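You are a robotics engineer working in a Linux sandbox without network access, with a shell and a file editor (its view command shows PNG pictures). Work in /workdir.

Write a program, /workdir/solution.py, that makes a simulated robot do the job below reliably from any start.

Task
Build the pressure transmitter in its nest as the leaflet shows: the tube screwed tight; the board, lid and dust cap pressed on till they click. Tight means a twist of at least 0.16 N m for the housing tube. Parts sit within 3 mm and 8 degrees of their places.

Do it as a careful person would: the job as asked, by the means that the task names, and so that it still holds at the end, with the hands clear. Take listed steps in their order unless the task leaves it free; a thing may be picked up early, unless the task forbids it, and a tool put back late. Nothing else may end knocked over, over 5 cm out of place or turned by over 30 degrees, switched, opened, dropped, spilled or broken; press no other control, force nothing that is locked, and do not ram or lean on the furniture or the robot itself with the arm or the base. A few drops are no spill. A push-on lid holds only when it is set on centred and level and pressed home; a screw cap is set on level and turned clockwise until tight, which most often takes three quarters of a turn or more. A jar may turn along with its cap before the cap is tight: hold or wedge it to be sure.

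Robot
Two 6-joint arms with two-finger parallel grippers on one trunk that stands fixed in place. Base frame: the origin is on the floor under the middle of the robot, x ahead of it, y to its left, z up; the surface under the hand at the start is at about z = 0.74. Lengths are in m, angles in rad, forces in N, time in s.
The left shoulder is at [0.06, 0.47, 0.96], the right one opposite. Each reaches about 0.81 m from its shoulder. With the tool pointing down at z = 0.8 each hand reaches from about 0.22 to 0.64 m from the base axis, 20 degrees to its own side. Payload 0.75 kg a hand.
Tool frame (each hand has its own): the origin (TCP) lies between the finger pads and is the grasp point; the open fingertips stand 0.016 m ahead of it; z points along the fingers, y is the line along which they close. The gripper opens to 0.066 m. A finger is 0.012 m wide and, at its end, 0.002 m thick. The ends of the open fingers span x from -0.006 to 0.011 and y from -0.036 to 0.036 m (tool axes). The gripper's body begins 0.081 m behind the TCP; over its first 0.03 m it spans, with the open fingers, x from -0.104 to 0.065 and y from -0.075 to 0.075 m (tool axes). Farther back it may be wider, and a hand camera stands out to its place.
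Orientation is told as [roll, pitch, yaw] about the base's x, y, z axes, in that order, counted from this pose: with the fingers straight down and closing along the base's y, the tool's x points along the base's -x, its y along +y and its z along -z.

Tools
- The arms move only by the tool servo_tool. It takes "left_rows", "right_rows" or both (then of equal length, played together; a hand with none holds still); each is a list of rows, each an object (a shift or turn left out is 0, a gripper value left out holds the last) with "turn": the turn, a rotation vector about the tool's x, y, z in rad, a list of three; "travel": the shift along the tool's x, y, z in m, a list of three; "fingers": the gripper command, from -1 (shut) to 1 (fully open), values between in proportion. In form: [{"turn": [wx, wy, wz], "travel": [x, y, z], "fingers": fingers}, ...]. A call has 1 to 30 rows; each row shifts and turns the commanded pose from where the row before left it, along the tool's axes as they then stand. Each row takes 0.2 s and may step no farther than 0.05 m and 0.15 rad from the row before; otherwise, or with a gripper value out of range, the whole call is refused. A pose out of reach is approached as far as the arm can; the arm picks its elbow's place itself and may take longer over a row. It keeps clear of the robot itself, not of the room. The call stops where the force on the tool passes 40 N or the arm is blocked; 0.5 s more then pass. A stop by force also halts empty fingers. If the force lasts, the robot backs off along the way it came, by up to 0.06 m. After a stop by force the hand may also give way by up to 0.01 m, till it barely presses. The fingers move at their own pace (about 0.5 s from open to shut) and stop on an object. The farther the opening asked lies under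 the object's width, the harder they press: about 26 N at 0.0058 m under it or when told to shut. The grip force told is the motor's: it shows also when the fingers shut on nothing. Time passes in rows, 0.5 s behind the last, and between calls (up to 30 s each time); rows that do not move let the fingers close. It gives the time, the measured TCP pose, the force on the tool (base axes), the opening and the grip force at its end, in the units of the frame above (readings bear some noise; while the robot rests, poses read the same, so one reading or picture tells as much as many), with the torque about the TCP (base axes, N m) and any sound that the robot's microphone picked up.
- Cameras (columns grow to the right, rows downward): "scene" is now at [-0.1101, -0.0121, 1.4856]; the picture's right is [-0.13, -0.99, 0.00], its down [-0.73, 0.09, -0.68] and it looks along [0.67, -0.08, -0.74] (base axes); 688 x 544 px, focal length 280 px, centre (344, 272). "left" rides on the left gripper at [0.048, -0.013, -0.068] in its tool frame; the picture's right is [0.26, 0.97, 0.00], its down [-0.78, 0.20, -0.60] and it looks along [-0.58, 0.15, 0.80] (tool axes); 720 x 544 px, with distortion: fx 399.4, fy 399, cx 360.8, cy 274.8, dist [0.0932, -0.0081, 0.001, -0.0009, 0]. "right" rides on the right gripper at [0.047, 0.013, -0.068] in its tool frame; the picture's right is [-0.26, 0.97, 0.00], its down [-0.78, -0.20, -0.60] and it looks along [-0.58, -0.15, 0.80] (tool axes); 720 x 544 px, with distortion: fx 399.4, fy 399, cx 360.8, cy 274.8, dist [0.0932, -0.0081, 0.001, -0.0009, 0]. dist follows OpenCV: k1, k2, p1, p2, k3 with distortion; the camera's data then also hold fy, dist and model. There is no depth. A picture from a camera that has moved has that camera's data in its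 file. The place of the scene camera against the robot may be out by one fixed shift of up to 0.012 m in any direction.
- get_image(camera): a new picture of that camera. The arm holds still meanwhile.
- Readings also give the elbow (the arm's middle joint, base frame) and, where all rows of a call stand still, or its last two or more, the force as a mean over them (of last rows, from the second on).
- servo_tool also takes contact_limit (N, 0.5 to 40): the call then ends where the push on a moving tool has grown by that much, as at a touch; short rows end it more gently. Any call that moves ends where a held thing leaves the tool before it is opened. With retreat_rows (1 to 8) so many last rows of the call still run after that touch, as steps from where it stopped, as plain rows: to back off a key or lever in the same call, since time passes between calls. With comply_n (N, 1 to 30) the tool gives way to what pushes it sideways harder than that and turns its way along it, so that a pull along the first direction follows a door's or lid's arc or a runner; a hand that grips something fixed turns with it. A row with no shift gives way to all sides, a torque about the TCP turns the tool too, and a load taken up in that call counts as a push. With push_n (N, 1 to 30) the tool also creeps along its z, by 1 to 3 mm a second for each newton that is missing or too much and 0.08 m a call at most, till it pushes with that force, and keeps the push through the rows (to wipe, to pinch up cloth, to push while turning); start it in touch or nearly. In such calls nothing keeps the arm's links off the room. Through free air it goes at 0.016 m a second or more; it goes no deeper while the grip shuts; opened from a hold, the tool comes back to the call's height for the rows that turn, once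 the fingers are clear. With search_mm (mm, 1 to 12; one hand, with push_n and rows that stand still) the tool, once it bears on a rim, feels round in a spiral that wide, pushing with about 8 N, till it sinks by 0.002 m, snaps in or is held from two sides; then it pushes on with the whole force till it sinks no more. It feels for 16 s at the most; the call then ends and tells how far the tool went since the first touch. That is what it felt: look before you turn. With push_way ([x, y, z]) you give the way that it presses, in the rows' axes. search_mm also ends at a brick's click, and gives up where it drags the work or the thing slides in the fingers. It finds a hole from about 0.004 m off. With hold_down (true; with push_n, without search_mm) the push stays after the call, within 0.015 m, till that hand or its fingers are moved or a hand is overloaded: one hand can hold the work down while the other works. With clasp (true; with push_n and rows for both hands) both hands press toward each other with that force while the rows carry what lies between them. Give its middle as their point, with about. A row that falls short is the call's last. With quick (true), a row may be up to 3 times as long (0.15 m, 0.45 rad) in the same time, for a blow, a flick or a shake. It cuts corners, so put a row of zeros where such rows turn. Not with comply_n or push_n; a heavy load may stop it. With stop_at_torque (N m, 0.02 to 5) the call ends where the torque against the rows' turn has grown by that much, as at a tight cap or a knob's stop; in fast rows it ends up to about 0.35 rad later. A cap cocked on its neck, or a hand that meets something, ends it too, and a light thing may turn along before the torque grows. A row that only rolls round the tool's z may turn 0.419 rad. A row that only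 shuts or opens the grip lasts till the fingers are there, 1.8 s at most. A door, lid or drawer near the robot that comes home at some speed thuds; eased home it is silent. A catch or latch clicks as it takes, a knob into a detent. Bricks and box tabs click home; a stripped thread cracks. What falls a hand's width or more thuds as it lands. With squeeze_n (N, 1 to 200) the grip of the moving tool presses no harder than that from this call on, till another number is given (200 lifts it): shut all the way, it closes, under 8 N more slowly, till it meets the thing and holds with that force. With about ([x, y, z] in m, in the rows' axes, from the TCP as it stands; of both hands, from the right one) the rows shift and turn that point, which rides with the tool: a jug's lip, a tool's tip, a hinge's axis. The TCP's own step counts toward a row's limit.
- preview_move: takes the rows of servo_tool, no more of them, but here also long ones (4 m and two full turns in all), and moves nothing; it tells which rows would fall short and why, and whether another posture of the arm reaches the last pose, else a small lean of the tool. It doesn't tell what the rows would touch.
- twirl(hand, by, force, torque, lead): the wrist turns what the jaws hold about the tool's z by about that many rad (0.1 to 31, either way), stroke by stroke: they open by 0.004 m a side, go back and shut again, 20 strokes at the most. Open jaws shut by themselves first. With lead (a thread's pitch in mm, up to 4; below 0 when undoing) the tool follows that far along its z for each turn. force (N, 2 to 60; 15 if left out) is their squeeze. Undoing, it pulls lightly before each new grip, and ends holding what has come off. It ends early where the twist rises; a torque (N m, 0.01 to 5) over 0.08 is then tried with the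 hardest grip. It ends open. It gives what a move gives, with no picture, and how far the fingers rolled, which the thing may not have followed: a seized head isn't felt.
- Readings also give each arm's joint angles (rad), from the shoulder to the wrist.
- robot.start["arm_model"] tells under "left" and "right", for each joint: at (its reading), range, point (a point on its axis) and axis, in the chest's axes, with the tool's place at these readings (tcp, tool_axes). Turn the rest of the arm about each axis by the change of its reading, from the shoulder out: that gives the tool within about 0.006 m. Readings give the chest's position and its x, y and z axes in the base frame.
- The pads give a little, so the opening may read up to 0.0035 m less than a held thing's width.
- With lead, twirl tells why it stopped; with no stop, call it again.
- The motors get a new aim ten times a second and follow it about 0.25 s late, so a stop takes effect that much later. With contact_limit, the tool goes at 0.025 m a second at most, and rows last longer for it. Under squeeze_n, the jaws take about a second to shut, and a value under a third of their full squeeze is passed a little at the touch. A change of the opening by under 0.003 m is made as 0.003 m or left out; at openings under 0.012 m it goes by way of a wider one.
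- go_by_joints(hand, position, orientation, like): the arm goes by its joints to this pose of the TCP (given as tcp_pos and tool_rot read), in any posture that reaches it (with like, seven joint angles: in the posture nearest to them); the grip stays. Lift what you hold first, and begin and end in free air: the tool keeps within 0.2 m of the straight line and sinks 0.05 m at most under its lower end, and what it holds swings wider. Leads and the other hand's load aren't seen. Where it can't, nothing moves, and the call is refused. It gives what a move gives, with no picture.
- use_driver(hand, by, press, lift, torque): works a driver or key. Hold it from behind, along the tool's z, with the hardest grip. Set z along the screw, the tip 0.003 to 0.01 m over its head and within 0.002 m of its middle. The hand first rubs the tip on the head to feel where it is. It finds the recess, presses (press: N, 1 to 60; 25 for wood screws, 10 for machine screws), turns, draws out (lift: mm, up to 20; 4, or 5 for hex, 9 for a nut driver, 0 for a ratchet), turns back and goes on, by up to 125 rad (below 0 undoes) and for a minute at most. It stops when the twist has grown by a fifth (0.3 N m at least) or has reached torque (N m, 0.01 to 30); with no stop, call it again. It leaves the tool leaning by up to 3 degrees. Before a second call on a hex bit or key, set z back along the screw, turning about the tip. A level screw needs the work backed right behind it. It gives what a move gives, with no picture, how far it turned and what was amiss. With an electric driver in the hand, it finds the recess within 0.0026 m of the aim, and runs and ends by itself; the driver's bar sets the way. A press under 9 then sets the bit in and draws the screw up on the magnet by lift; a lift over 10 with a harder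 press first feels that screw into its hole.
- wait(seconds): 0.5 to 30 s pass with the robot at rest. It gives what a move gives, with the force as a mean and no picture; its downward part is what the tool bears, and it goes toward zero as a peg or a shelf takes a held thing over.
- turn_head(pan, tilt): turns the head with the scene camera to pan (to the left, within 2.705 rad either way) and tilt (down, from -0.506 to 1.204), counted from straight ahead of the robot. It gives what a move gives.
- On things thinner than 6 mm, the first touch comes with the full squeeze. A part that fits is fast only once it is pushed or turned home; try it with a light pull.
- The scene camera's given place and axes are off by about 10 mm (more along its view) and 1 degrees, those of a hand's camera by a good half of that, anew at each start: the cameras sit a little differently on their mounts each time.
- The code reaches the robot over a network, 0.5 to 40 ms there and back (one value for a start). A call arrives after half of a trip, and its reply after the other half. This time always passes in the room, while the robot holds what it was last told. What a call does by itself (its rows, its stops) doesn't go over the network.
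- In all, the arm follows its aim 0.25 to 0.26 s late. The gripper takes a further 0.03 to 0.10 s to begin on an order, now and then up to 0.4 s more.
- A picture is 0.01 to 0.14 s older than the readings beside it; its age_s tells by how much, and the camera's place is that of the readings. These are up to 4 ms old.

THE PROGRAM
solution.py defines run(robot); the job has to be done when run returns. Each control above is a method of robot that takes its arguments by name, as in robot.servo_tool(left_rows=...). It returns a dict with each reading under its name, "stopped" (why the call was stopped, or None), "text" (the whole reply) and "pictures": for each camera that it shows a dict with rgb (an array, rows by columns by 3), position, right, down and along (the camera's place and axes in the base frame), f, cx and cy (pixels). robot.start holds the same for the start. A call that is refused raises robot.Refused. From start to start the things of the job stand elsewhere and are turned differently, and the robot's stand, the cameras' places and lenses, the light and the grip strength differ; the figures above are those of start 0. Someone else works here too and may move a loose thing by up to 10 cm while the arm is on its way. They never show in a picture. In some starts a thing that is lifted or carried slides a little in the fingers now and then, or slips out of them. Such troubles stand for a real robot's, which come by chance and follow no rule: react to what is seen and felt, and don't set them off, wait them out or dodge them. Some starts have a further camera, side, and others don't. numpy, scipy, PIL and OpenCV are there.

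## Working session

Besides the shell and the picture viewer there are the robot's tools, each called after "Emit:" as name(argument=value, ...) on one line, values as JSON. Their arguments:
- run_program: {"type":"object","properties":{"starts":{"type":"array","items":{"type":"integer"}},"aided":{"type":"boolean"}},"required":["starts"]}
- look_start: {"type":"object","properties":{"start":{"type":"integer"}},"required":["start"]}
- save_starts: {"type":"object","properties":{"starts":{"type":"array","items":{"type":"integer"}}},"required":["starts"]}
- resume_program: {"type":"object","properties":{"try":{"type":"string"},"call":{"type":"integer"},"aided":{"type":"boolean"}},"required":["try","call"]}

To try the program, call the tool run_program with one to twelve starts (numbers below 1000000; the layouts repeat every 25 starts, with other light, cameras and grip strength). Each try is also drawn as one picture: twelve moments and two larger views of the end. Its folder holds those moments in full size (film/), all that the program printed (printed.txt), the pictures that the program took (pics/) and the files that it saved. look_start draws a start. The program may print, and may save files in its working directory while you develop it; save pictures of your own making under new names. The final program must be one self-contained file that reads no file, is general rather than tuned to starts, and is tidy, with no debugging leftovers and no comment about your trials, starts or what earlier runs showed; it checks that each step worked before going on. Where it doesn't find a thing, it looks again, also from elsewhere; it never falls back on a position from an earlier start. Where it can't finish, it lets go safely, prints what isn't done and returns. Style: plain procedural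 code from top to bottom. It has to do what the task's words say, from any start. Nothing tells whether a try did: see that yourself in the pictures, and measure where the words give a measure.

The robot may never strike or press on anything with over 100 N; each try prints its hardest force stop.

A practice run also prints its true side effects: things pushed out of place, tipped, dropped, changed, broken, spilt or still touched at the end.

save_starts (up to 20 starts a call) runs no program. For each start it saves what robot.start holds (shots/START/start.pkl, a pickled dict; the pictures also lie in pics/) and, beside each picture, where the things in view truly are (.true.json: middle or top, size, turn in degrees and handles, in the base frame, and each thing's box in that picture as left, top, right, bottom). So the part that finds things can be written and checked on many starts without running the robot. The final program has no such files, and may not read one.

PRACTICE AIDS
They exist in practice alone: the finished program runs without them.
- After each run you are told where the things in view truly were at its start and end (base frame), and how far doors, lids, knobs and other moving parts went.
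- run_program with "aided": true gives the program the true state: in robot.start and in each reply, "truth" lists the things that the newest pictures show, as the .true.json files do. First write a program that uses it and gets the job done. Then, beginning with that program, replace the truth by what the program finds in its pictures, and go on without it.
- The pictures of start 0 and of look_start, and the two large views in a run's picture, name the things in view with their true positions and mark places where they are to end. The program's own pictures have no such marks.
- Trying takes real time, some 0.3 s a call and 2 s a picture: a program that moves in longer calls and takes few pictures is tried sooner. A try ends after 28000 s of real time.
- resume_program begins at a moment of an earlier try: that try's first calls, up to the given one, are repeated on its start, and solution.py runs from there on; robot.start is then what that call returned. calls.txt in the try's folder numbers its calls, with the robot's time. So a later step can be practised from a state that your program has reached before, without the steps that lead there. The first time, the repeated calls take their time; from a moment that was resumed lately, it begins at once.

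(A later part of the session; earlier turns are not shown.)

```bash
cd /workdir && cat src/80_handle.py src/82_insert.py src/85_screw.py src/90_run.py
```

```text
# ---------------------------------------------------------------- picking up and setting down

def nearest_turn(name, goal, pose):
    """The goal, turned about its axis as near to a pose as the part's symmetry allows."""
    turned = change_of(inverse(goal) @ pose)[5]
    return goal @ spin(turned - (wrap(turned, PERIOD[name] * DEG) if name in PERIOD else 0))


def top_of(name):
    return apply(state.things[name], SHAPES[name].corners)[:, 2].max()


def resight(view, name):
    """Measures a resting part again from close by. Tells whether it is still there."""
    if name in state.on_holder:
        holder = sought([view], unknown("holder", state.things["holder"], (3, 3, 2, 0.4, 0.4, 2)), things_but("holder"))
        if holder.support < 0.5:
            return False
        state.things["holder"] = holder.pose
        for rider in state.on_holder:
            state.things[rider] = holder.pose @ ON_HOLDER[rider]
        body = unknown(name, state.things[name], (0.7, 0.7, 0.3, 1, 1, 1.5))
        fit([view], [body], (4, 3, 2, 2), things_but(name))
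    else:
        pose = state.things[name]
        if on_bench(name):
            pose = shift(z=BENCH - apply(pose, SHAPES[name].corners)[:, 2].min()) @ pose
        pose = aligned(view, name, pose, (0,), 16, things_but(name))[1]
        body = sought([view], at_rest(name, pose, 2, 3), things_but(name))
    if body.support < 0.35 or body.count < 30:
        return False
    state.things[name] = body.pose
    return True


def check_hold(hand):
    if abs(opening(hand) - state.gripped[hand]) > max(2.5 * MM, 0.25 * state.gripped[hand]):
        raise Lost


def held_pose(hand):
    return tool_pose(hand) @ state.held[hand][1]


def pick(hand, name, grip):
    """Measures a part from above and from close by, takes it with a grip and lifts it."""
    def above():
        tool = state.things[name] @ grip
        return shift(z=top_of(name) + 12 * MM - apply(tool, PINCH)[2]) @ tool

    def clear(tool, width):
        return reachable(hand, tool) and headroom(heights, tool, hand_points(width), 5 * MM) > 4 * MM

    width, heights = width_of(name, grip), height_map((name,))
    wide = min(OPEN, width + 0.036)
    wide = wide if clear(above(), wide) else width + GAP
    start = next((tool for tool in (above() @ shift(z=-0.035), shift(z=0.02) @ above()) if clear(tool, wide)), above())
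    park(OTHER[hand])
    set_fingers(hand, wide)
    if not (travel(hand, start) and resight(look(hand), name)
            and glide(hand, above(), 0.01) and resight(look(hand), name)):
        raise Lost
    set_fingers(hand, width + GAP)
    goal = state.things[name] @ grip
    if not (settle(hand, above()) and glide(hand, shift(z=2 * MM) @ goal, 0.008)
            and settle(hand, goal, within=0.5 * MM)):
        raise Lost
    set_fingers(hand, 0, PARTS[name].squeeze)
    if not -4.5 * MM < opening(hand) - width < 2 * MM:
        raise Lost
    tool = tool_pose(hand)
    in_tool = inverse(tool) @ state.things.pop(name)
    in_tool[1, 3] -= apply(in_tool, [0, 0, PARTS[name].height])[1]
    state.held[hand], state.gripped[hand] = (name, in_tool), opening(hand)
    state.on_holder.discard(name)
    glide(hand, shift(z=0.03) @ tool, 0.006)
    check_hold(hand)


def carry(hand, pose):
    if not travel(hand, pose @ inverse(state.held[hand][1])):
        raise Stuck(f"there is no free way for the {state.held[hand][0]}")
    check_hold(hand)


def lower(hand, goal, near):
    """Lowers the held part along the upright through a goal pose till it is there, or is held up near it, or clicks.

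    Where it is held up higher, it is pushed lightly and moved round in a spiral. Returns the height that is left.
    """
    name, in_tool = state.held[hand]
    foot, tool = in_tool[:3, 3], goal @ inverse(in_tool)
    left = lowest = -miss_of(hand, tool, foot)[2]
    clicks, stalls, known = state.clicks, 0, state.lag_change[hand]
    while left > -1.5 * MM * (PARTS[name].stop == 0) + 0.4 * MM and state.clicks == clicks:
        if stalls >= (3 if left < near else 13):
            break
        aside = np.interp(stalls, (2, 3, 12), (0, 0.8 * MM, 2.5 * MM))
        step = shift(aside * np.cos(1.4 * stalls), aside * np.sin(1.4 * stalls), left - 2 * MM)
        if not inch(hand, step @ tool, foot, np.interp(stalls, (0, 1, 2, 12), (0, 0, 2, 5)), stalls == 0):
            break
        left = -miss_of(hand, tool, foot)[2]
        if left < lowest - 0.5 * MM:
            lowest, stalls, known = left, 0, state.lag_change[hand]
        else:
            stalls += 1
            if stalls == 2:
                state.lag_change[hand] = known
    check_hold(hand)
    return left


def let_go(hand):
    """Opens the fingers and draws them up, clear of what they held."""
    name, lift = None, 0.04
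    if hand in state.held:
        name = state.held[hand][0]
        state.things[name] = held_pose(hand)
        lift = max(top_of(name) + 15 * MM - apply(tool_pose(hand), PINCH)[2], 0.02)
        del state.held[hand]
    set_fingers(hand, min(OPEN, opening(hand) + GAP))
    glide(hand, raised(hand, tool_pose(hand), lift), 0.008)


def set_down(hand, goal):
    carry(hand, shift(z=0.03) @ goal)
    glide(hand, shift(z=8 * MM) @ goal @ inverse(state.held[hand][1]), 0.008)
    lower(hand, shift(z=-3 * MM) @ goal, 9 * MM)
    bear(hand, 0.5)
    let_go(hand)

# ---------------------------------------------------------------- building the stack

def watch(worker, point):
    """Brings the other hand's camera to where it sees a point past the working hand."""
    hand, tool = OTHER[worker], tool_pose(worker)
    fingers = finger_poses(tool, opening(worker))
    points = point + block((-1, 1), (-1, 1), (-1, 0.3)) * 8 * MM
    across = np.arctan2(tool[1, 0], tool[0, 0]) - bearing(hand, point)

    def sees(pose):
        eye = (pose @ state.mount[hand])[:3, 3]
        screens = [("finger", finger) for finger in fingers] + things_but("nest", *state.built)
        return np.any([hidden(name, place, eye, points) for name, place in screens], 0).mean() < 0.2

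    set_fingers(hand, OPEN)
    swivel = np.clip(wrap(across, np.pi) / DEG, -15, 15)
    return (go_to_see(hand, point, 0.08, 32, swivel, floor=0.03, sees=sees)
            or go_to_see(hand, point, 0.08, 32, swivel, floor=0.03))


def fit_stack(views, body):
    """Fits a part together with the nest and the parts in it, which tie the cameras to each other."""
    shown = [name for name in state.built if name != body.name]
    stack = [unknown(name, state.things[name], (0.25, 0.25, 0.2, 0.01, 0.01, 1)) for name in shown]
    stack.append(unknown("nest", state.things["nest"], FIXED))
    around = things_but("nest", body.name, *shown)
    cameras = fit(views, stack, (6, 4, 3), around + [(body.name, body.pose)], (0.8, 0.25))
    views = [SimpleNamespace(**{**vars(view), "pose": camera.pose}) for view, camera in zip(views, cameras)]
    body = sought(views, body, things_but(body.name))
    fit(views, [body] + stack, (3, 2, 2), around, (0.4, 0.12))
    for member in stack[:-1]:
        state.things[member.name] = member.pose
    return body


def gauge(hand):
    """Measures the held part against the stack with both cameras, and notes how it sits in the fingers."""
    name, in_tool = state.held[hand]
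    views = [look(hand), look(OTHER[hand])]
    tool = views[0].tool
    axes = tool @ shift(*apply(in_tool, [0, 0, PARTS[name].height]))
    for spread in ((1.5, 0.5, 2, 1, 4, 1), (4, 1, 5, 3, 10, 3)):
        body = fit_stack(views, unknown(name, tool @ in_tool, spread, axes))
        if body.support > 0.45:
            state.held[hand] = name, inverse(tool) @ body.pose
            return True
    return False


def aim_of(hand, lift):
    """The pose that the held part is to have this far above its seat."""
    name = state.held[hand][0]
    return nearest_turn(name, shift(z=lift) @ seat_of(name), held_pose(hand))


def line_up(hand):
    """Holds the part just clear of the stack, correcting by the cameras till it hangs straight over its seat."""
    name, seen = state.held[hand][0], gauge(hand)
    for _ in range(4):
        in_tool = state.held[hand][1]
        settle(hand, aim_of(hand, PARTS[name].entry + 3 * MM) @ inverse(in_tool), in_tool[:3, 3])
        check_hold(hand)
        seen = gauge(hand) or seen
        miss = change_of(inverse(aim_of(hand, 0)) @ held_pose(hand))
        if np.linalg.norm(miss[:2]) < 0.8 * MM and np.linalg.norm(miss[3:]) < 1.5 * DEG:
            break
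    return seen


def press(hand, strongest):
    """Bears down harder and harder till something clicks."""
    clicks, start = state.clicks, tool_pose(hand)[2, 3]
    for push in np.arange(5, strongest + 1, 3):
        if state.clicks > clicks or start - tool_pose(hand)[2, 3] > 7 * MM or not bear(hand, push):
            break


def press_with_tips(hand, name):
    """Sets the shut fingertips on the top of a part and presses it home."""
    top = apply(state.things[name], [0, 0, SHAPES[name].corners[:, 2].max()])
    poses = np.array([slanted(bearing(hand, top), slant * DEG, top) @ shift(*-PINCH) @ shift(z=-1.5 * MM)
                      for slant in range(0, 50, 4)])
    tool = poses[strain(hand, poses).argmin()]
    park(OTHER[hand])
    set_fingers(hand, 0)
    if travel(hand, shift(z=0.015) @ tool) and settle(hand, shift(z=3 * MM) @ tool):
        for depth in (-1, 0.5, 2):
            inch(hand, shift(z=-depth * MM) @ tool, PINCH, learn=False)
        press(hand, 35)
        bear(hand, 1)
    glide(hand, raised(hand, tool_pose(hand), 0.03), 0.008)


def insert(hand, goal):
    """Carries the held part over its seat, lines it up, lowers it and presses it if it has to click."""
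    name, clicks = state.held[hand][0], state.clicks
    wanted = PARTS[name]
    carry(hand, shift(z=wanted.entry + 0.014) @ goal)
    if not watch(hand, goal[:3, 3] + min(0.06, wanted.entry + 5 * MM) * UP):
        raise Stuck(f"the other hand cannot watch the {name}")
    for _ in range(3):
        if not line_up(hand):
            break
        left = lower(hand, aim_of(hand, wanted.stop), wanted.near if wanted.clicks else 1.5 * MM)
        if left > wanted.near and gauge(hand):
            left = (held_pose(hand) - aim_of(hand, wanted.stop))[2, 3]
        if left < wanted.near or state.clicks > clicks:
            if wanted.clicks and state.clicks == clicks:
                press(hand, 29)
            if name != "gasket":
                bear(hand, 1)
            return let_go(hand)
        glide(hand, shift(z=wanted.entry + 6 * MM - left - wanted.stop) @ tool_pose(hand), 0.006)
    raise Lost


def inspect(name, rough):
    """Looks for a part on the stack with both cameras, and notes its pose if it is there."""
    state.things[name] = rough
    point = middle_of(name) - 0.015 * UP
    for hand in sorted(HANDS, key=lambda hand: np.linalg.norm(tool_pose(hand)[:3, 3] - point)):
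        set_fingers(hand, OPEN)
        go_to_see(hand, point, 0.09, 30, floor=0.03)
    views = [look(hand) for hand in HANDS]
    for spread in ((1, 1, 2, 2, 2, 2), (4, 4, 5, 8, 8, 8)):
        body = fit_stack(views, unknown(name, rough, spread))
        if body.support > 0.45 and body.count > 40:
            state.things[name] = body.pose
            return True
    return False


def seated(name, lift=0.0):
    """Whether a part is on its seat, or this far above it."""
    miss = change_of(inverse(nearest_turn(name, shift(z=lift) @ seat_of(name), state.things[name])) @ state.things[name])
    slack = 1.8 if name == "gasket" else 1
    return (np.linalg.norm(miss[:2]) < 2.3 * MM * slack and abs(miss[2]) < 1.6 * MM * slack
            and np.linalg.norm(miss[3:5]) < 4 * DEG * slack ** 2 and abs(miss[5]) < 4.5 * DEG)


def note_built(name):
    """Counts a part to the stack, upright and at the height of its seat."""
    pose = spin(yaw_of(state.things[name]))
    pose[:3, 3] = *middle_of(name)[:2], seat_of(name)[2, 3]
    state.things[name] = pose
    state.built.append(name)

# ---------------------------------------------------------------- screwing

TIGHT = 0.3


def plan_strokes():
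    """The hand and the tool poses of one clockwise stroke about the tube's axis."""
    top, best = apply(seat_of("tube"), [0, 0, 0.066]), (np.inf, None, None)
    heights = height_map(("tube", *state.built))
    for hand, half, slant in itertools.product(HANDS, (70, 60, 45, 30), range(0, 50, 4)):
        poses = np.array([slanted(bearing(hand, top) + angle * DEG, slant * DEG, top) @ shift(*-PINCH)
                          for angle in range(half, -half - 1, -5)])
        cost = strain(hand, poses).mean() + 40 / half
        if cost < best[0] and headroom(heights, poses, hand_points(0.052), 10 * MM).min() > 5 * MM:
            best = cost, hand, poses
    if best[1] is None:
        raise Stuck("neither hand can turn the tube")
    return best[1:]


def twist(hand):
    """The clockwise torque with which the wrist turns the fingers."""
    return np.dot(state.reply[hand + "_torque"], -tool_pose(hand)[:3, 2])


def is_tight(hand):
    """Twists at a standstill and tells whether the tube bears that."""
    for _ in range(4):
        before = tool_pose(hand)
        bear(hand, 4, 1.5 * TIGHT)
        if twist(hand) > TIGHT and abs(change_of(tool_pose(hand) @ inverse(before))[5]) < 2 * DEG:
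            return True
    return False


def screw_tube():
    """Turns the tube stroke by stroke, bearing down on it, till it is tight."""
    hand, poses = plan_strokes()
    goals = [motor_joints(hand, pose) for pose in poses]
    aims = [aim_for(hand, goal, goal - last) + give(hand, goal, -3 * UP) for last, goal in zip(goals, goals[1:])]
    park(OTHER[hand])
    set_fingers(hand, 0.052)
    if not (travel(hand, raised(hand, poses[0], 0.035)) and glide(hand, poses[0], 0.008)):
        raise Stuck("there is no free way to the tube")
    tight = False
    for _ in range(int(6 * 72 / len(aims))):
        settle(hand, poses[0], within=1.5 * MM, tries=5)
        set_fingers(hand, 0)
        if abs(opening(hand) - PARTS["tube"].width) > 4 * MM:
            break
        tight = not play(hand, aims + aims[-1:], stop_at_torque=0.25) and is_tight(hand)
        if tight:
            bear(hand, 2)
            break
        set_fingers(hand, 0.052)
        turned = np.abs(np.array(goals) - read_joints(hand)).sum(1).argmin()
        follow(hand, goals[turned::-3] + goals[:1])
    let_go(hand)
    return tight

# ---------------------------------------------------------------- the job

def begin(robot):
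    """Clears the scene camera's view, finds the nest and calibrates both arms on it."""
    vars(state).update(
        robot=robot, reply=robot.start, clicks=0, on_holder=set(ON_HOLDER), things={}, built=[], held={}, gripped={},
        aim={}, seat={}, sightings=[], scene_shift=np.zeros(3), errors={hand: np.zeros(18) for hand in HANDS},
        lag_change={hand: np.zeros((2, 6)) for hand in HANDS},
        mount={hand: inverse(read_pose(robot.start, hand)) @ view_of(robot.start["pictures"][hand]).pose
               for hand in HANDS})
    for hand in HANDS:
        state.aim[hand] = read_joints(hand)
        swing(hand, parking(hand))
    for pan, tilt in ((0, 0.95), (0.25, 0.85), (-0.25, 0.85)):
        robot.turn_head(pan=pan, tilt=tilt)
        view = survey()
        score, rough = spot_in_scene(view, "nest", [0])[0]
        if score > 0.5:
            break
    else:
        raise Stuck("the nest was not found")
    state.things["nest"] = rough @ spin(np.pi * (np.sin(yaw_of(rough)) > 0))
    map_furniture(view)
    for hand in HANDS:
        calibrate(hand)
    refine_calibration()
    state.sightings.clear()
    state.scene_shift = (state.things["nest"] - rough)[:3, 3] * [1, 1, 0]
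    map_furniture(survey())


def locate(name, last):
    """Finds a part that is not in the fingers: on the stack, on the holder, where it was last, or anywhere else."""
    if np.linalg.norm((last - seat_of(name))[:2, 3]) < 0.04:
        seat = nearest_turn(name, shift(z=PARTS[name].stop * (name == "tube")) @ seat_of(name), last)
        if inspect(name, seat):
            return
    state.things.pop(name, None)
    if name in ON_HOLDER:
        state.on_holder.add(name)
        if resight(examine("holder", state.things["holder"]) or find("holder"), name):
            return
        state.on_holder.discard(name)
        del state.things[name]
    if not examine(name, resting(name, RESTS[name][0], 0, middle_of(name, last))):
        find(name)


def empty(hand):
    """Sets down what a hand still holds, on a free place of the mat, and opens the hand."""
    if hand in state.held and abs(opening(hand) - state.gripped[hand]) < 0.25 * state.gripped[hand]:
        name, pose = state.held[hand][0], held_pose(hand)
        lean = min({0, *RESTS[name]}, key=lambda rest: abs(rest * DEG - lean_of(pose)))
        rests = np.array([resting(name, lean, yaw * DEG, place) for place in free_places(name)
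                          for yaw in range(0, 360, 15)])
        try:
            return set_down(hand, rests[strain(hand, rests @ inverse(state.held[hand][1])).argmin()])
        except Lost:
            pass
    let_go(hand)


def fasten(name, hand, clicks):
    """Finishes a part that is on the stack. Tells whether it is home."""
    if name == "tube":
        on_thread = seated(name, PARTS[name].stop) or seated(name, PARTS[name].stop / 2) or seated(name)
        return on_thread and screw_tube() and inspect(name, seat_of(name)) and seated(name)
    if PARTS[name].clicks and (seated(name) or seated(name, 2.5 * MM)):
        for _ in range(2):
            if state.clicks == clicks:
                press_with_tips(hand, name)
                inspect(name, state.things[name])
        return state.clicks > clicks
    return seated(name)


def mount(name):
    """Brings a part onto the stack and checks it there; if it is lost or sits badly, it is taken up again."""
    for _ in range(12):
        check_bench()
        move, clicks = plan(name), state.clicks
        try:
            pick(move.hand, move.name, move.grip)
            (set_down if move.relay else insert)(move.hand, move.goal)
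        except Lost:
            empty(move.hand)
        locate(move.name, state.things[move.name])
        if move.name == name and fasten(name, move.hand, clicks):
            return note_built(name)
    raise Stuck(f"the {name} would not go home")


def run(robot):
    try:
        begin(robot)
        take_stock()
        for name in PARTS:
            mount(name)
    except (Stuck, robot.Refused) as reason:
        print(f"Stopped: {reason}. Not done: {', '.join(name for name in PARTS if name not in state.built)}.")
        for hand in list(state.held):
            empty(hand)
    park(*HANDS)
```

```bash
cd /workdir && cat full.py harness.py summ.py ed.py build.py t3.py
```

```text
import sys; sys.path.insert(0,'/workdir')
import core as c, harness as H, traceback, time, shutil
def run(robot):
    shutil.copy('/workdir/core.py','core_used.py')
    r=H.Logged(robot);c.state.robot=r;t=time.time()
    H.instrument(c);H.trace(c,*H.ALL)
    try: c.run(r)
    except Exception: H.log(traceback.format_exc());traceback.print_exc()
    H.log('END',c.state.built,r.n,'calls',round(time.time()-t),'s; clock',c.state.reply['clock'])
"""Development harness: logs replies for replay, draws fits, keeps checkpoints."""
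import pickle, cv2, numpy as np, sys, time, os, zlib
np.set_printoptions(precision=2,suppress=True,linewidth=220)
class Logged:
    def __init__(s,robot,n=0):
        s.robot=robot;s.start=robot.start;s.Refused=robot.Refused;s.n=n;s.f=open('replies.pkl','wb');s.truth={}
        s.keep('start',{},robot.start)
    def keep(s,name,kw,r):
        if isinstance(r,dict) and 'pictures' in r and name not in('get_image','start'): r={k:v for k,v in r.items() if k!='pictures'}
        pickle.dump((name,kw,r,),s.f);s.f.flush()
        if isinstance(r,dict):
            t=r.get('truth') or []
            for x in (t['things'] if isinstance(t,dict) else t): s.truth[x['name']]=x
    def __getattr__(s,name):
        def call(**kw):
            s.n+=1
            try: r=getattr(s.robot,name)(**kw)
            except s.Refused as e:
                s.keep(name,kw,str(e));print('REFUSED',name,e);raise
            s.keep(name,kw,r)
            if isinstance(r,dict) and 'heard:' in r.get('text',''): log(s.n,'HEARD',r['text'].partition('heard:')[2].split('\n')[0])
            return r
        return call
def load(path):
    out=[];f=open(path,'rb')
    while True:
        try: out.append(pickle.load(f))
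        except EOFError: return out
class Replay:
    class Refused(Exception): pass
        s.log=load(path);s.start=s.log[0][2];s.i=0
    def __getattr__(s,name):
        def call(**kw):
            s.i+=1
            if s.i>=len(s.log): raise SystemExit('end of log')
            n,k,r=s.log[s.i]
            if n!=name: raise SystemExit(f'replay differs at {s.i}: {n} vs {name}')
            if isinstance(r,str): raise s.Refused(r)
            return r
        return call
def overlay(c,view,bodies,pose=None,screens=(),size=None,scale=1):
    from types import SimpleNamespace
    v=SimpleNamespace(**vars(view));v.pose=view.pose if pose is None else pose
    im=v.rgb[...,::-1].copy();x0=y0=0
    if size:
        m=c.pixels_of(v,c.middle_of(*bodies[0]));x0=int(np.clip(m[0]-size/2,0,im.shape[1]-size));y0=int(np.clip(m[1]-size/2,0,im.shape[0]-size));im=im[y0:y0+size,x0:x0+size]
    im=cv2.resize(im,None,fx=scale,fy=scale,interpolation=cv2.INTER_CUBIC)
    for i,(n,p) in enumerate(bodies):
        pts,ways=c.outline(v,n,p,[b for j,b in enumerate(bodies) if j!=i]+list(screens),4)
        if not len(pts): continue
        px,ac=c.edge_pixels(v,pts,ways);off,cl=c.snap(v,px,ac,2)
        for q,o,k in zip(px,off,cl):
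            q=((q-[x0,y0]+.5)*scale-.5).round().astype(int);cv2.circle(im,(int(q[0]),int(q[1])),1 if scale>1 else 0,(0,255,255) if k>.1 and abs(o)<1 else (255,0,255),-1)
    return im[::-1,::-1].copy()
def instrument(c):
    fit=c.fit;os.makedirs('fits',exist_ok=True)
    def drawn(views,bodies,*a,**k):
        cams=fit(views,bodies,*a,**k);drawn.n+=1
        if getattr(c.state,'quiet',False) or sys._getframe(1).f_code.co_name=='sought' or (sys._getframe(1).f_code.co_name=='fit_stack' and a[0][0]==6) or sys._getframe(1).f_code.co_name=='place_camera': return cams
        ims=[overlay(c,v,[(b.name,b.pose) for b in bodies],cam.pose,k.get('screens',()),320,2) for v,cam in zip(views,cams)]
        im=np.hstack(ims);cv2.putText(im,' '.join(f'{b.name} {b.support:.2f}/{b.count}' for b in bodies),(5,20),0,.6,(0,255,255),2)
        cv2.imwrite(f'fits/{c.state.robot.n:04d}_{drawn.n:03d}_{bodies[0].name}.jpg',im);return cams
    drawn.n=0;c.fit=drawn
    sought=c.sought
    def shown(views,body,screens):
        b=sought(views,body,screens);drawn.n+=1
        if sys._getframe(1).f_code.co_name!='fit_stack':
            im=np.hstack([overlay(c,v,[(b.name,b.pose)],None,screens,320,2) for v in views]);cv2.putText(im,f'{b.name} {b.support:.2f}/{b.count}',(5,20),0,.6,(0,255,255),2)
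            cv2.imwrite(f'fits/{c.state.robot.n:04d}_{drawn.n:03d}_{b.name}.jpg',im)
        return b
    c.sought=shown
def checkpoint(c,tag):
    d={k:v for k,v in vars(c.state).items() if k!='robot'};d['sightings']=[type(v)(**{k:x for k,x in vars(v).items() if k in('hand','joints','seen_from','white')}) for v in d['sightings']];d['reply']={k:v for k,v in d['reply'].items() if k!='pictures'}
    pickle.dump((c.state.robot.n,d),open(f'ck_{tag}.pkl','wb'));log(f'== checkpoint {tag} after call {c.state.robot.n}')
def restore(c,robot,path):
    n,d=pickle.load(open(path,'rb'));vars(c.state).update(d);c.state.robot=Logged(robot,n)
NAMES={'pressure port':'port','sealing gasket':'gasket','measuring cell':'cell','board carrier':'carrier','circuit board':'board','housing tube':'tube','connector lid':'lid','dust cap':'cap','parts holder':'holder','transmitter leaflet':'leaflet'}
LOG=None
def log(*a):
    global LOG
    if LOG is None: LOG=open('log.txt','w')
    print(*a,file=LOG,flush=True)
def compare(c,truth,out=print):
    for t in truth.values():
        n=NAMES.get(t['name'])
        if n in c.state.things:
            p=c.state.things[n];lean=np.degrees(c.lean_of(p));yaw=np.degrees(c.yaw_of(p) if lean<45 else np.arctan2(p[1,2],p[0,2]))
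            per=360 if lean>45 else c.PERIOD.get(n,1e-9)
            out(f"{n:8s}",np.array(t['centre']),(c.middle_of(n)-t['centre'])*1000,'lean %.1f/%s'%(lean,t['tilt']),'dyaw %.1f'%c.wrap(yaw-t['yaw'],per))

def rel(c,nm,pose):
    return (c.change_of(c.inverse(c.nearest_turn(nm,c.seat_of(nm),pose))@pose)*1000).round(1)
def truth_of(c,nm):
    for k,t in c.state.robot.truth.items():
        if NAMES.get(k)==nm: return f"TRUE {(np.array(t['centre'])*1000).round().astype(int)} yaw {t['yaw']} tilt {t['tilt']}"
    return ''
def trace(c,*names):
    for n in names:
        def wrap(f,n):
            def g(*a,**k):
                st=c.state;h=a[0] if a and isinstance(a[0],str) and a[0] in c.HANDS else None;x='';n0=st.robot.n
                try: r=f(*a,**k)
                except (c.Lost,c.Stuck) as e:
                    log(st.robot.n,n,h or '','RAISED',repr(e),f'w{c.opening(h)*1000:.1f}' if h else '');raise
                if n=='settle': x=f"{st.robot.n-n0} calls {(c.miss_of(a[0],a[1],a[2] if len(a)>2 else c.PINCH)*1000).round(1)}"
                if n=='inch': x=f"{(c.miss_of(a[0],a[1],a[2])*1000).round(1)} z{c.apply(c.tool_pose(h),a[2])[2]*1000:.1f} push {a[3] if len(a)>3 else 0:.0f} F{st.reply[h+'_wrist_force']} w{c.opening(h)*1000:.1f}"
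                if n=='bear': x=f"{a[1:]} z{c.apply(c.tool_pose(h),c.PINCH)*1000} F{st.reply[h+'_wrist_force']} twist {c.twist(h):.2f} w{c.opening(h)*1000:.1f}"
                if n=='lower': x=f"{st.robot.n-n0} calls left {r*1000:.1f}";
                if n=='gauge':
                    nm=st.held[h][0];x=f"rel {rel(c,nm,c.held_pose(h))} intool {c.apply(st.held[h][1],[0,0,c.PARTS[nm].height])*1000} axis {(st.held[h][1][:3,2]*1000).round()} sup {st.support:.2f}"
                if n=='fit_stack': st.support=r.support;return r
                if n=='inspect': x=f"{a[0]} rel {rel(c,a[0],st.things[a[0]])} sup {st.support:.2f} {truth_of(c,a[0])}"
                if n=='set_fingers':
                    if a[1]>0: return r
                    x=f"-> {c.opening(h)*1000:.1f} {st.reply[h+'_gripper_force']}N"
                if n in('resight','examine','find'):
                    nm=a[1] if n=='resight' else a[0];x=f"{nm} {bool(r)} "+(f"{c.middle_of(nm)*1000} lean {np.degrees(c.lean_of(st.things[nm])):.0f} " if nm in st.things else '')+truth_of(c,nm)
                if n=='plan': x=f"{r.name} cost {r.cost:.2f} {r.hand} relay {r.relay} q {c.solve_joints(r.hand,st.things[r.name]@r.grip)} {c.solve_joints(r.hand,r.goal@r.grip)}"
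                if n in('travel','glide','play') and r: return r
                if n=='play': x=st.reply['stopped'][:110]
                if n in('fasten','note_built'): x=a[0]
                log(st.robot.n,n,h or '',r if isinstance(r,(bool,np.bool_)) and n!='resight' else '',x)
                if n=='note_built': checkpoint(c,a[0])
                if n=='take_stock': compare(c,st.robot.truth,log);checkpoint(c,'stock')
                return r
            return g
        setattr(c,n,wrap(getattr(c,n),n))
ALL='inch settle bear lower gauge fit_stack inspect set_fingers resight examine find plan travel glide play watch pick line_up insert set_down empty press_with_tips is_tight screw_tube fasten note_built take_stock'.split()
def tv(c,r,name):
    r.get_image(camera='scene')
    for k,t in r.truth.items():
        if NAMES.get(k) in name: log('TRUTH',k,t['centre'],t['yaw'],t['tilt'],t.get('foot_top_z'))
import sys,glob,re
for d in sorted(sum([glob.glob(f'/workdir/runs/{a}') for a in sys.argv[1:]],[]),key=lambda x:(x.split('_')[0],int(x.split('start')[-1]))):
    try: L=open(d+'/log.txt').read().split('\n')
    except FileNotFoundError: continue
    print('##',d.split('/')[-1]);seen=set()
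    for l in L:
        w=l.split()
        if len(w)<2 or w[1]=='inch': continue
        odd=('RAISED' in l and w[1] not in('play','travel','glide','inch','settle','bear','line_up','lower')) or (' False' in l.replace('relay False','') and 'torque grew' not in l) or 'relay True' in l or w[1] in('press_with_tips','find') or w[0]=='END' or 'Error' in l
        if w[1]=='lower' and 'left' in w[3:] and float(w[-1])>2.5: odd=True
        if w[1]=='plan' and w[2]!='RAISED' and float(w[4])>12: odd=True
        if w[1]=='examine' and 'TRUE' in l and ' True [' in l:
            a=[[float(x) for x in m.split()] for m in re.findall(r'\[([^\]]*)\]',l)]
            if max(abs(x-y) for x,y in zip(*a))>15: odd=True
        m=re.search(r'lean [\d.]+/\S+ dyaw (\S+)',l)
        if m and abs(float(m[1]))>5: odd=True
        if odd: print('  ',l[:170])
def sub(p,*pairs):
    p='/workdir/'+p;s=open(p).read()
    for a,b in zip(pairs[::2],pairs[1::2]):
        assert a in s,(p,a)
        s=s.replace(a,b)
    open(p,'w').write(s)
import glob,sys
s=''.join(open(f).read() for f in sorted(glob.glob('/workdir/src/*.py')))
open('/workdir/core.py','w').write(s.rstrip()+'\n')
import os;os.environ['OPENBLAS_NUM_THREADS']='1'
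import core as c, harness as H, numpy as np, json, glob, time, sys, resource
from core import state,DEG
nests=json.load(open('nests.json'))
def world(s):
    T={}
    for f in glob.glob(f'shots/{s}/pics/*.true.json'):
        j=json.load(open(f));j=j['things'] if isinstance(j,dict) else j
        for t in j: T[H.NAMES.get(t['name'])]=t
    vars(state).update(things={},built=[],held={},errors={h:np.zeros(18) for h in c.HANDS},furniture=np.zeros(c.MAP_SIZE,np.float32),on_holder=set(c.ON_HOLDER))
    state.things['nest']=c.resting('nest',0,-np.pi/2,np.array(nests[str(s)]))
    for n in c.LOOSE:
        T.setdefault(n,dict(tilt=0,yaw=0,centre=[.35,.4 if n in('port','cell') else -.4,0]))
        if n in T: state.things[n]=c.resting(n,90.6 if n=='tube' else T[n]['tilt'],T[n]['yaw']*DEG,np.array(T[n]['centre']))
    for n in c.ON_HOLDER:
        if 'holder' in state.things: state.things[n]=state.things['holder']@c.ON_HOLDER[n]
    if 'leaflet' in T:
        t=T['leaflet'];p=c.shift(*t['centre'][:2])@c.spin(t['yaw']*DEG)
        for d,h in ((-.05,.08),(-.02,.16),(0,.27)): c.cv2.fillConvexPoly(state.furniture,c.cv2.convexHull(((c.apply(p,c.block((-.19,.19),(d,.08),(0,)))[:,:2]-c.MAP_CORNER)/c.CELL).astype(np.int32)[:,::-1].copy()),h)
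def go(name):
    out=name
    for k in range(6):
        try: m=c.plan(name)
        except c.Stuck: return out+' NOGRIP'
        t=state.things[m.name]@m.grip
        out+=f" {m.name*(m.name!=name)}:{m.hand[0]}{m.cost:.0f}"+(f"[tilt {np.degrees(np.arcsin(t[2,1])):.0f}]" if abs(t[2,1])>.1 else '')+(f">relay{np.degrees(c.lean_of(m.goal)):.0f}" if m.relay else '')
        state.things[m.name]=m.goal
        if not m.relay: return out
    return out+' LOOP'
if __name__=='__main__':
  for s in map(int,sys.argv[1:]):
    world(s);t=time.time();out=[]
    for name in c.PARTS:
        if name in state.things: out.append(go(name))
        state.things[name]=c.seat_of(name);state.built.append(name)
    try: h,p=c.plan_strokes();out.append(f'screw {h[0]} {len(p)}')
    except c.Stuck: out.append('NOSCREW')
    print(s,' | '.join(out),f'{time.time()-t:.0f}s {resource.getrusage(0).ru_maxrss//1024}MB',flush=True)
```

```bash
cd /workdir && python3 summ.py '033*'
```

```text
## 033_start2
   52 examine   port False [414.   106.   763.85] lean 143 TRUE [399 102 766] yaw 15.0 tilt 0
   57 examine   port False TRUE [399 102 766] yaw 15.0 tilt 0
   59 examine   port False TRUE [399 102 766] yaw 15.0 tilt 0
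   61 find   port True [410.05 103.33 763.55] lean 0 TRUE [399 102 766] yaw 15.0 tilt 0
   tube     [ 0.56 -0.    0.76] [12.31  1.94 -2.36] lean 90.1/91 dyaw 179.8
   74 plan   tube cost 13.86 left relay True q [-0.8   1.13  0.79  0.32  0.64 -0.52] [-1.04  0.8   1.58  0.79  1.41  0.65]
   103 lower left  8 calls left 4.3
   108 examine   tube False TRUE [371 215 780] yaw -127.0 tilt 179
   113 examine   tube False TRUE [371 215 780] yaw -127.0 tilt 179
   115 examine   tube False TRUE [371 215 780] yaw -127.0 tilt 179
   117 examine   tube False TRUE [371 215 780] yaw -127.0 tilt 179
   119 examine   tube False TRUE [371 215 780] yaw -127.0 tilt 179
   121 examine   tube False TRUE [371 215 780] yaw -127.0 tilt 179
   123 examine   tube False TRUE [371 215 780] yaw -127.0 tilt 179
   127 examine   tube True [735.92  45.55 760.42] lean 91 TRUE [371 215 780] yaw -127.0 tilt 179
   127 find   tube True [735.92  45.55 760.42] lean 91 TRUE [371 215 780] yaw -127.0 tilt 179
   132 examine   tube False [735.92  45.55 760.42] lean 91 TRUE [371 215 780] yaw -127.0 tilt 179
   137 examine   tube False TRUE [371 215 780] yaw -127.0 tilt 179
   139 examine   tube False TRUE [371 215 780] yaw -127.0 tilt 179
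   141 examine   tube False TRUE [371 215 780] yaw -127.0 tilt 179
   143 examine   tube False TRUE [371 215 780] yaw -127.0 tilt 179
   145 examine   tube False TRUE [371 215 780] yaw -127.0 tilt 179
   147 examine   tube False TRUE [371 215 780] yaw -127.0 tilt 179
   149 examine   tube False TRUE [371 215 780] yaw -127.0 tilt 179
   151 examine   tube False TRUE [371 215 780] yaw -127.0 tilt 179
   153 examine   tube False TRUE [371 215 780] yaw -127.0 tilt 179
   157 examine   tube True [735.39  45.93 760.47] lean 91 TRUE [371 215 780] yaw -127.0 tilt 179
   157 find   tube True [735.39  45.93 760.47] lean 91 TRUE [371 215 780] yaw -127.0 tilt 179
   213 examine   tube False [735.39  45.93 760.47] lean 91 TRUE [371 215 780] yaw -127.0 tilt 179
   218 examine   tube False TRUE [371 215 780] yaw -127.0 tilt 179
   220 examine   tube False TRUE [371 215 780] yaw -127.0 tilt 179
   222 examine   tube False TRUE [371 215 780] yaw -127.0 tilt 179
   224 examine   tube False TRUE [371 215 780] yaw -127.0 tilt 179
   226 examine   tube False TRUE [371 215 780] yaw -127.0 tilt 179
   228 examine   tube False TRUE [371 215 780] yaw -127.0 tilt 179
   230 examine   tube False TRUE [371 215 780] yaw -127.0 tilt 179
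   232 examine   tube False TRUE [371 215 780] yaw -127.0 tilt 179
   234 examine   tube False TRUE [371 215 780] yaw -127.0 tilt 179
   238 examine   tube False TRUE [371 215 780] yaw -127.0 tilt 179
   242 examine   tube True [695.02 244.19 759.63] lean 92 TRUE [371 215 780] yaw -127.0 tilt 179
   242 find   tube True [695.02 244.19 759.63] lean 92 TRUE [371 215 780] yaw -127.0 tilt 179
   246 examine   cap False [457.13 -17.84 747.63] lean 0 TRUE [447 -19 748] yaw -178.0 tilt 0
   251 examine   cap True [393.03 -51.93 747.67] lean 0 TRUE [447 -19 748] yaw -178.0 tilt 0
   251 find   cap True [393.03 -51.93 747.67] lean 0 TRUE [447 -19 748] yaw -178.0 tilt 0
   348 lower left  17 calls left 2.7
   351 insert left RAISED Lost() w21.0
   351 travel left False 
   351 set_down left RAISED Stuck('there is no free way for the gasket') w21.0
   351 empty left RAISED Stuck('there is no free way for the gasket') w21.0
   351 travel left False 
   351 set_down left RAISED Stuck('there is no free way for the gasket') w21.0
   351 empty left RAISED Stuck('there is no free way for the gasket') w21.0
   END ['port'] 351 calls 592 s; clock 550.9
## 033_start4
   323 plan   tube cost 8.94 left relay True q [-0.69  0.93  1.08 -0.09  1.08  1.05] [-0.68  0.55  1.84 -0.11  0.69  0.97]
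   351 fasten  False tube
   357 resight   tube False [379.33 199.99 759.46] lean 90 TRUE [372 274 761] yaw 178.0 tilt 91
   357 pick left RAISED Lost() w66.0
   361 examine   tube False TRUE [372 274 761] yaw 178.0 tilt 91
   366 find   tube True [381.42 271.42 759.23] lean 91 TRUE [372 274 761] yaw 178.0 tilt 91
   366 fasten  False tube
   627 play right False stopped in row 3 (right hand): the force on the tool passed its limit at 40 N (the readings are from after the
   627 bear right False (np.int64(20),) z[549.03  38.76 879.46] F[4.3, 4.9, 0.2] twist 0.07 w16.7
   659 press_with_tips right  
   684 press_with_tips right  
   690 fasten  False cap
   739 play left False stopped in row 3 (left hand): the force on the tool passed its limit at 40 N (the readings are from after the 
   739 bear left False (np.int64(26),) z[549.73  53.68 879.05] F[0.9, -1.8, -2.0] twist -0.01 w17.0
   772 press_with_tips left  
   799 press_with_tips left  
   805 fasten  False cap
   END ['port', 'gasket', 'cell', 'carrier', 'board', 'tube', 'lid', 'cap'] 870 calls 1377 s; clock 1250.9
## 033_start7
   52 examine   port False [513.  343.  760.7] lean 90 TRUE [615 150 766] yaw -97.0 tilt 0
   57 examine   port False TRUE [615 150 766] yaw -97.0 tilt 0
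   59 examine   port True [631.92 147.48 764.17] lean 143 TRUE [615 150 766] yaw -97.0 tilt 0
   59 find   port True [631.92 147.48 764.17] lean 143 TRUE [615 150 766] yaw -97.0 tilt 0
   74 find   carrier True [525.54 342.31 752.62] lean 0 TRUE [520 343 752] yaw -170.0 tilt 0
   port     [0.61 0.15 0.77] [16.92 -2.52 -1.83] lean 143.1/0 dyaw 109.7
   188 resight   cell False [422.8  323.65 746.57] lean 0 TRUE [414 383 747] yaw -9.0 tilt 0
   188 pick left RAISED Lost() w62.0
   192 examine   cell False TRUE [414 390 747] yaw -8.0 tilt 0
   197 find   cell True [420.6  390.05 746.7 ] lean 0 TRUE [414 390 747] yaw -8.0 tilt 0
   197 fasten  False cell
   343 plan   tube cost 25.64 right relay True q [0.62 1.15 0.79 0.37 0.58 2.14] [ 0.85  0.85  1.4  -0.51  1.37 -1.1 ]
   374 fasten  False tube
   696 press_with_tips right  
   720 press_with_tips right  
   726 fasten  False cap
   810 press_with_tips right  
   834 press_with_tips right  
   840 fasten  False cap
   925 play right False stopped in row 3 (right hand): the force on the tool passed its limit at 46 N (the readings are from after the
   925 bear right False (np.int64(32),) z[491.95 -13.68 878.08] F[2.9, 2.6, -4.2] twist -0.02 w0.0
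   927 press_with_tips right  
   953 press_with_tips right  
   959 fasten  False cap
   1053 press_with_tips right  
   1078 press_with_tips right  
   1084 fasten  False cap
   1174 play right False stopped in row 2 (right hand): the force on the tool passed its limit at 46 N (the readings are from after the
   1174 bear right False (np.int64(32),) z[493.02 -12.57 887.57] F[2.4, 3.2, -1.3] twist 0.01 w0.0
   1176 press_with_tips right  
   1202 press_with_tips right  
   1208 fasten  False cap
   1287 press_with_tips right  
   1312 press_with_tips right  
   1318 fasten  False cap
   1380 play right False stopped in row 3 (right hand): the force on the tool passed its limit at 43 N (the readings are from after the
   1380 bear right False (np.int64(29),) z[497.16 -10.12 878.63] F[-2.1, -4.6, -1.8] twist -0.01 w16.8
   1416 play right False stopped in row 2 (right hand): the force on the tool passed its limit at 44 N (the readings are from after the
   1416 bear right False (np.int64(32),) z[492.13 -13.94 878.24] F[3.1, 0.7, -4.5] twist 0.01 w0.0
   1418 press_with_tips right  
   1445 press_with_tips right  
   1451 fasten  False cap
   1517 play right False stopped in row 3 (right hand): the force on the tool passed its limit at 40 N (the readings are from after the
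   1517 bear right False (1,) z[496.92 -11.23 877.78] F[-4.0, -4.0, -2.3] twist -0.01 w16.8
   1545 press_with_tips right  
   1574 press_with_tips right  
   1580 fasten  False cap
   1665 play right False stopped in row 3 (right hand): the force on the tool passed its limit at 45 N (the readings are from after the
   1665 bear right False (np.int64(29),) z[495.09 -10.81 892.04] F[-3.2, -3.7, -1.0] twist -0.03 w0.0
   1667 press_with_tips right  
   1693 press_with_tips right  
   1699 fasten  False cap
   1776 play right False stopped in row 2 (right hand): the force on the tool passed its limit at 41 N (the readings are from after the
   1776 bear right False (np.int64(29),) z[499.1   -8.01 878.08] F[-3.3, -2.3, -0.1] twist -0.01 w16.9
   1811 press_with_tips right  
   1841 press_with_tips right  
   1847 fasten  False cap
   1923 press_with_tips right  
   1945 press_with_tips right  
   1951 fasten  False cap
   2037 press_with_tips right  
   2055 press_with_tips right  
   END ['port', 'gasket', 'cell', 'carrier', 'board', 'tube', 'lid', 'cap'] 2065 calls 3209 s; clock 2906.0
## 033_start8
   port     [0.25 0.21 0.76] [ 3.63 -5.82 -2.18] lean 143.1/143 dyaw 160.7
   65 plan   lid cost 6.40 left relay True q [-0.81  1.15  0.69  0.15  0.9  -0.36] [-1.12  0.86  1.28  0.05  0.59 -0.11]
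   101 plan   port cost 48.75 left relay True q [-1.15  0.7   1.75  0.35  1.28  0.64] [-0.52  0.6   1.78 -0.    0.45  0.01]
   120 pick left RAISED Lost() w0.0
   124 fasten  False port
   128 plan   port cost 18.69 left relay True q [-1.33  0.44  2.57  1.93  0.68  0.34] [-0.22  0.91  1.34 -0.82  1.32  2.27]
   132 resight   port False [248.02 217.01 760.68] lean 90 TRUE [251 208 764] yaw 75.0 tilt 143
   132 pick left RAISED Lost() w65.9
   136 fasten  False port
   139 plan   port cost 48.54 left relay True q [-1.16  0.68  1.78  0.37  1.24  0.65] [-0.52  0.6   1.78 -0.    0.45  0.01]
   163 pick left RAISED Lost() w0.0
   167 examine   port False TRUE [251 208 764] yaw 75.0 tilt 143
   172 examine   port False TRUE [251 208 764] yaw 75.0 tilt 143
   174 examine   port False TRUE [251 208 764] yaw 75.0 tilt 143
   176 examine   port False TRUE [251 208 764] yaw 75.0 tilt 143
   182 examine   port False TRUE [251 208 764] yaw 75.0 tilt 143
   188 examine   port False TRUE [251 208 764] yaw 75.0 tilt 143
   194 examine   port False TRUE [251 208 764] yaw 75.0 tilt 143
   204 examine   port False TRUE [251 208 764] yaw 75.0 tilt 143
   212 examine   port True [267.94 209.16 760.81] lean 90 TRUE [251 208 764] yaw 75.0 tilt 143
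   212 find   port True [267.94 209.16 760.81] lean 90 TRUE [251 208 764] yaw 75.0 tilt 143
   212 fasten  False port
   215 plan   port cost 11.79 right relay True q [ 1.33  1.12  0.92 -0.59  0.33  0.7 ] [0.53 0.97 1.18 0.35 1.65 0.44]
   219 resight   port False [267.94 209.16 760.81] lean 90 TRUE [251 208 764] yaw 75.0 tilt 143
   219 pick right RAISED Lost() w65.9
   226 examine   port False TRUE [251 208 764] yaw 75.0 tilt 143
   231 examine   port False TRUE [251 208 764] yaw 75.0 tilt 143
   233 examine   port False TRUE [251 208 764] yaw 75.0 tilt 143
   235 examine   port False TRUE [251 208 764] yaw 75.0 tilt 143
   241 examine   port False TRUE [251 208 764] yaw 75.0 tilt 143
   247 examine   port False TRUE [251 208 764] yaw 75.0 tilt 143
   253 examine   port False TRUE [251 208 764] yaw 75.0 tilt 143
   263 examine   port False TRUE [251 208 764] yaw 75.0 tilt 143
   271 examine   port True [267.81 208.43 760.83] lean 90 TRUE [251 208 764] yaw 75.0 tilt 143
   271 find   port True [267.81 208.43 760.83] lean 90 TRUE [251 208 764] yaw 75.0 tilt 143
   271 fasten  False port
   274 plan   port cost 11.78 right relay True q [ 1.33  1.12  0.92 -0.64  0.34  0.75] [0.53 0.97 1.18 0.35 1.65 0.44]
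   278 resight   port False [267.81 208.43 760.83] lean 90 TRUE [251 208 764] yaw 75.0 tilt 143
   278 pick right RAISED Lost() w65.9
   285 examine   port False TRUE [251 208 764] yaw 75.0 tilt 143
   290 examine   port False TRUE [251 208 764] yaw 75.0 tilt 143
   292 examine   port False TRUE [251 208 764] yaw 75.0 tilt 143
   294 examine   port False TRUE [251 208 764] yaw 75.0 tilt 143
   300 examine   port False TRUE [251 208 764] yaw 75.0 tilt 143
   306 examine   port False TRUE [251 208 764] yaw 75.0 tilt 143
   312 examine   port False TRUE [251 208 764] yaw 75.0 tilt 143
   322 examine   port False TRUE [251 208 764] yaw 75.0 tilt 143
   330 examine   port False TRUE [251 208 764] yaw 75.0 tilt 143
   342 find  RAISED Stuck('the port was not found') 
   END [] 344 calls 633 s; clock 688.9
## 033_start14
   52 examine   tube True [636.43  72.57 759.85] lean 90 TRUE [621  72 761] yaw -22.0 tilt 91
   54 examine   port False [408.    70.   763.85] lean 143 TRUE [397  67 766] yaw -92.0 tilt 0
   59 examine   port False TRUE [397  67 766] yaw -92.0 tilt 0
   61 examine   port False TRUE [397  67 766] yaw -92.0 tilt 0
   63 find   port True [409.47  67.48 763.79] lean 0 TRUE [397  67 766] yaw -92.0 tilt 0
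   74 plan   tube cost 20.47 left relay True q [-0.66  1.14  0.84  0.41  0.49  2.55] [-1.06  0.53  2.23  0.77  0.96  0.4 ]
   117 lower left  19 calls left 14.8
   242 lower left  23 calls left 4.3
   267 lower left  15 calls left 3.4
   301 lower left  15 calls left 3.3
   304 insert left RAISED Lost() w21.3
   304 travel left False 
   304 set_down left RAISED Stuck('there is no free way for the gasket') w21.3
   304 empty left RAISED Stuck('there is no free way for the gasket') w21.3
   304 travel left False 
   304 set_down left RAISED Stuck('there is no free way for the gasket') w21.3
   304 empty left RAISED Stuck('there is no free way for the gasket') w21.3
   END ['port'] 304 calls 483 s; clock 415.9
## 033_start20
   port     [0.48 0.2  0.76] [ 3.83 -2.51  0.08] lean 90.2/90 dyaw -89.6
   65 plan   port cost 45.54 left relay True q [-0.57  0.82  1.3   0.01  1.02 -0.39] [-1.01  0.75  1.45 -0.    0.95  0.04]
   99 fasten  False port
   102 plan   port cost 45.47 left relay True q [-1.01  0.74  1.47  0.    0.93  0.05] [-1.01  0.74  1.47  0.    0.94  0.04]
   129 fasten  False port
   132 plan   port cost 45.47 left relay True q [-1.01  0.75  1.46  0.    0.94  0.03] [-1.01  0.74  1.47  0.    0.94  0.04]
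   163 fasten  False port
   166 plan   port cost 45.47 left relay True q [-1.01  0.74  1.46  0.    0.94  0.03] [-1.01  0.74  1.47  0.    0.94  0.04]
   197 fasten  False port
   200 plan   port cost 45.47 left relay True q [-1.01  0.75  1.45  0.    0.94  0.05] [-1.01  0.74  1.47  0.    0.94  0.04]
   226 fasten  False port
   229 plan   port cost 45.47 left relay True q [-1.01  0.75  1.45  0.    0.94  0.05] [-1.01  0.74  1.47  0.    0.94  0.04]
   262 fasten  False port
   265 plan   port cost 45.47 left relay True q [-1.01  0.74  1.46  0.    0.93  0.04] [-1.01  0.74  1.47  0.    0.94  0.04]
   299 fasten  False port
   302 plan   port cost 45.47 left relay True q [-1.01  0.75  1.45  0.01  0.94  0.04] [-1.01  0.74  1.47  0.    0.94  0.04]
   330 fasten  False port
   333 plan   port cost 45.47 left relay True q [-1.01  0.74  1.46  0.    0.94  0.03] [-1.01  0.74  1.47  0.    0.94  0.04]
   361 fasten  False port
   364 plan   port cost 45.47 left relay True q [-1.    0.74  1.46 -0.    0.94  0.04] [-1.01  0.74  1.47  0.    0.94  0.04]
   393 fasten  False port
   396 plan   port cost 45.47 left relay True q [-1.01  0.74  1.47  0.    0.93  0.05] [-1.01  0.74  1.47  0.    0.94  0.04]
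   423 fasten  False port
   426 plan   port cost 45.47 left relay True q [-1.01  0.74  1.46  0.    0.94  0.04] [-1.01  0.74  1.47  0.    0.94  0.04]
   453 fasten  False port
   END [] 455 calls 700 s; clock 726.5
```

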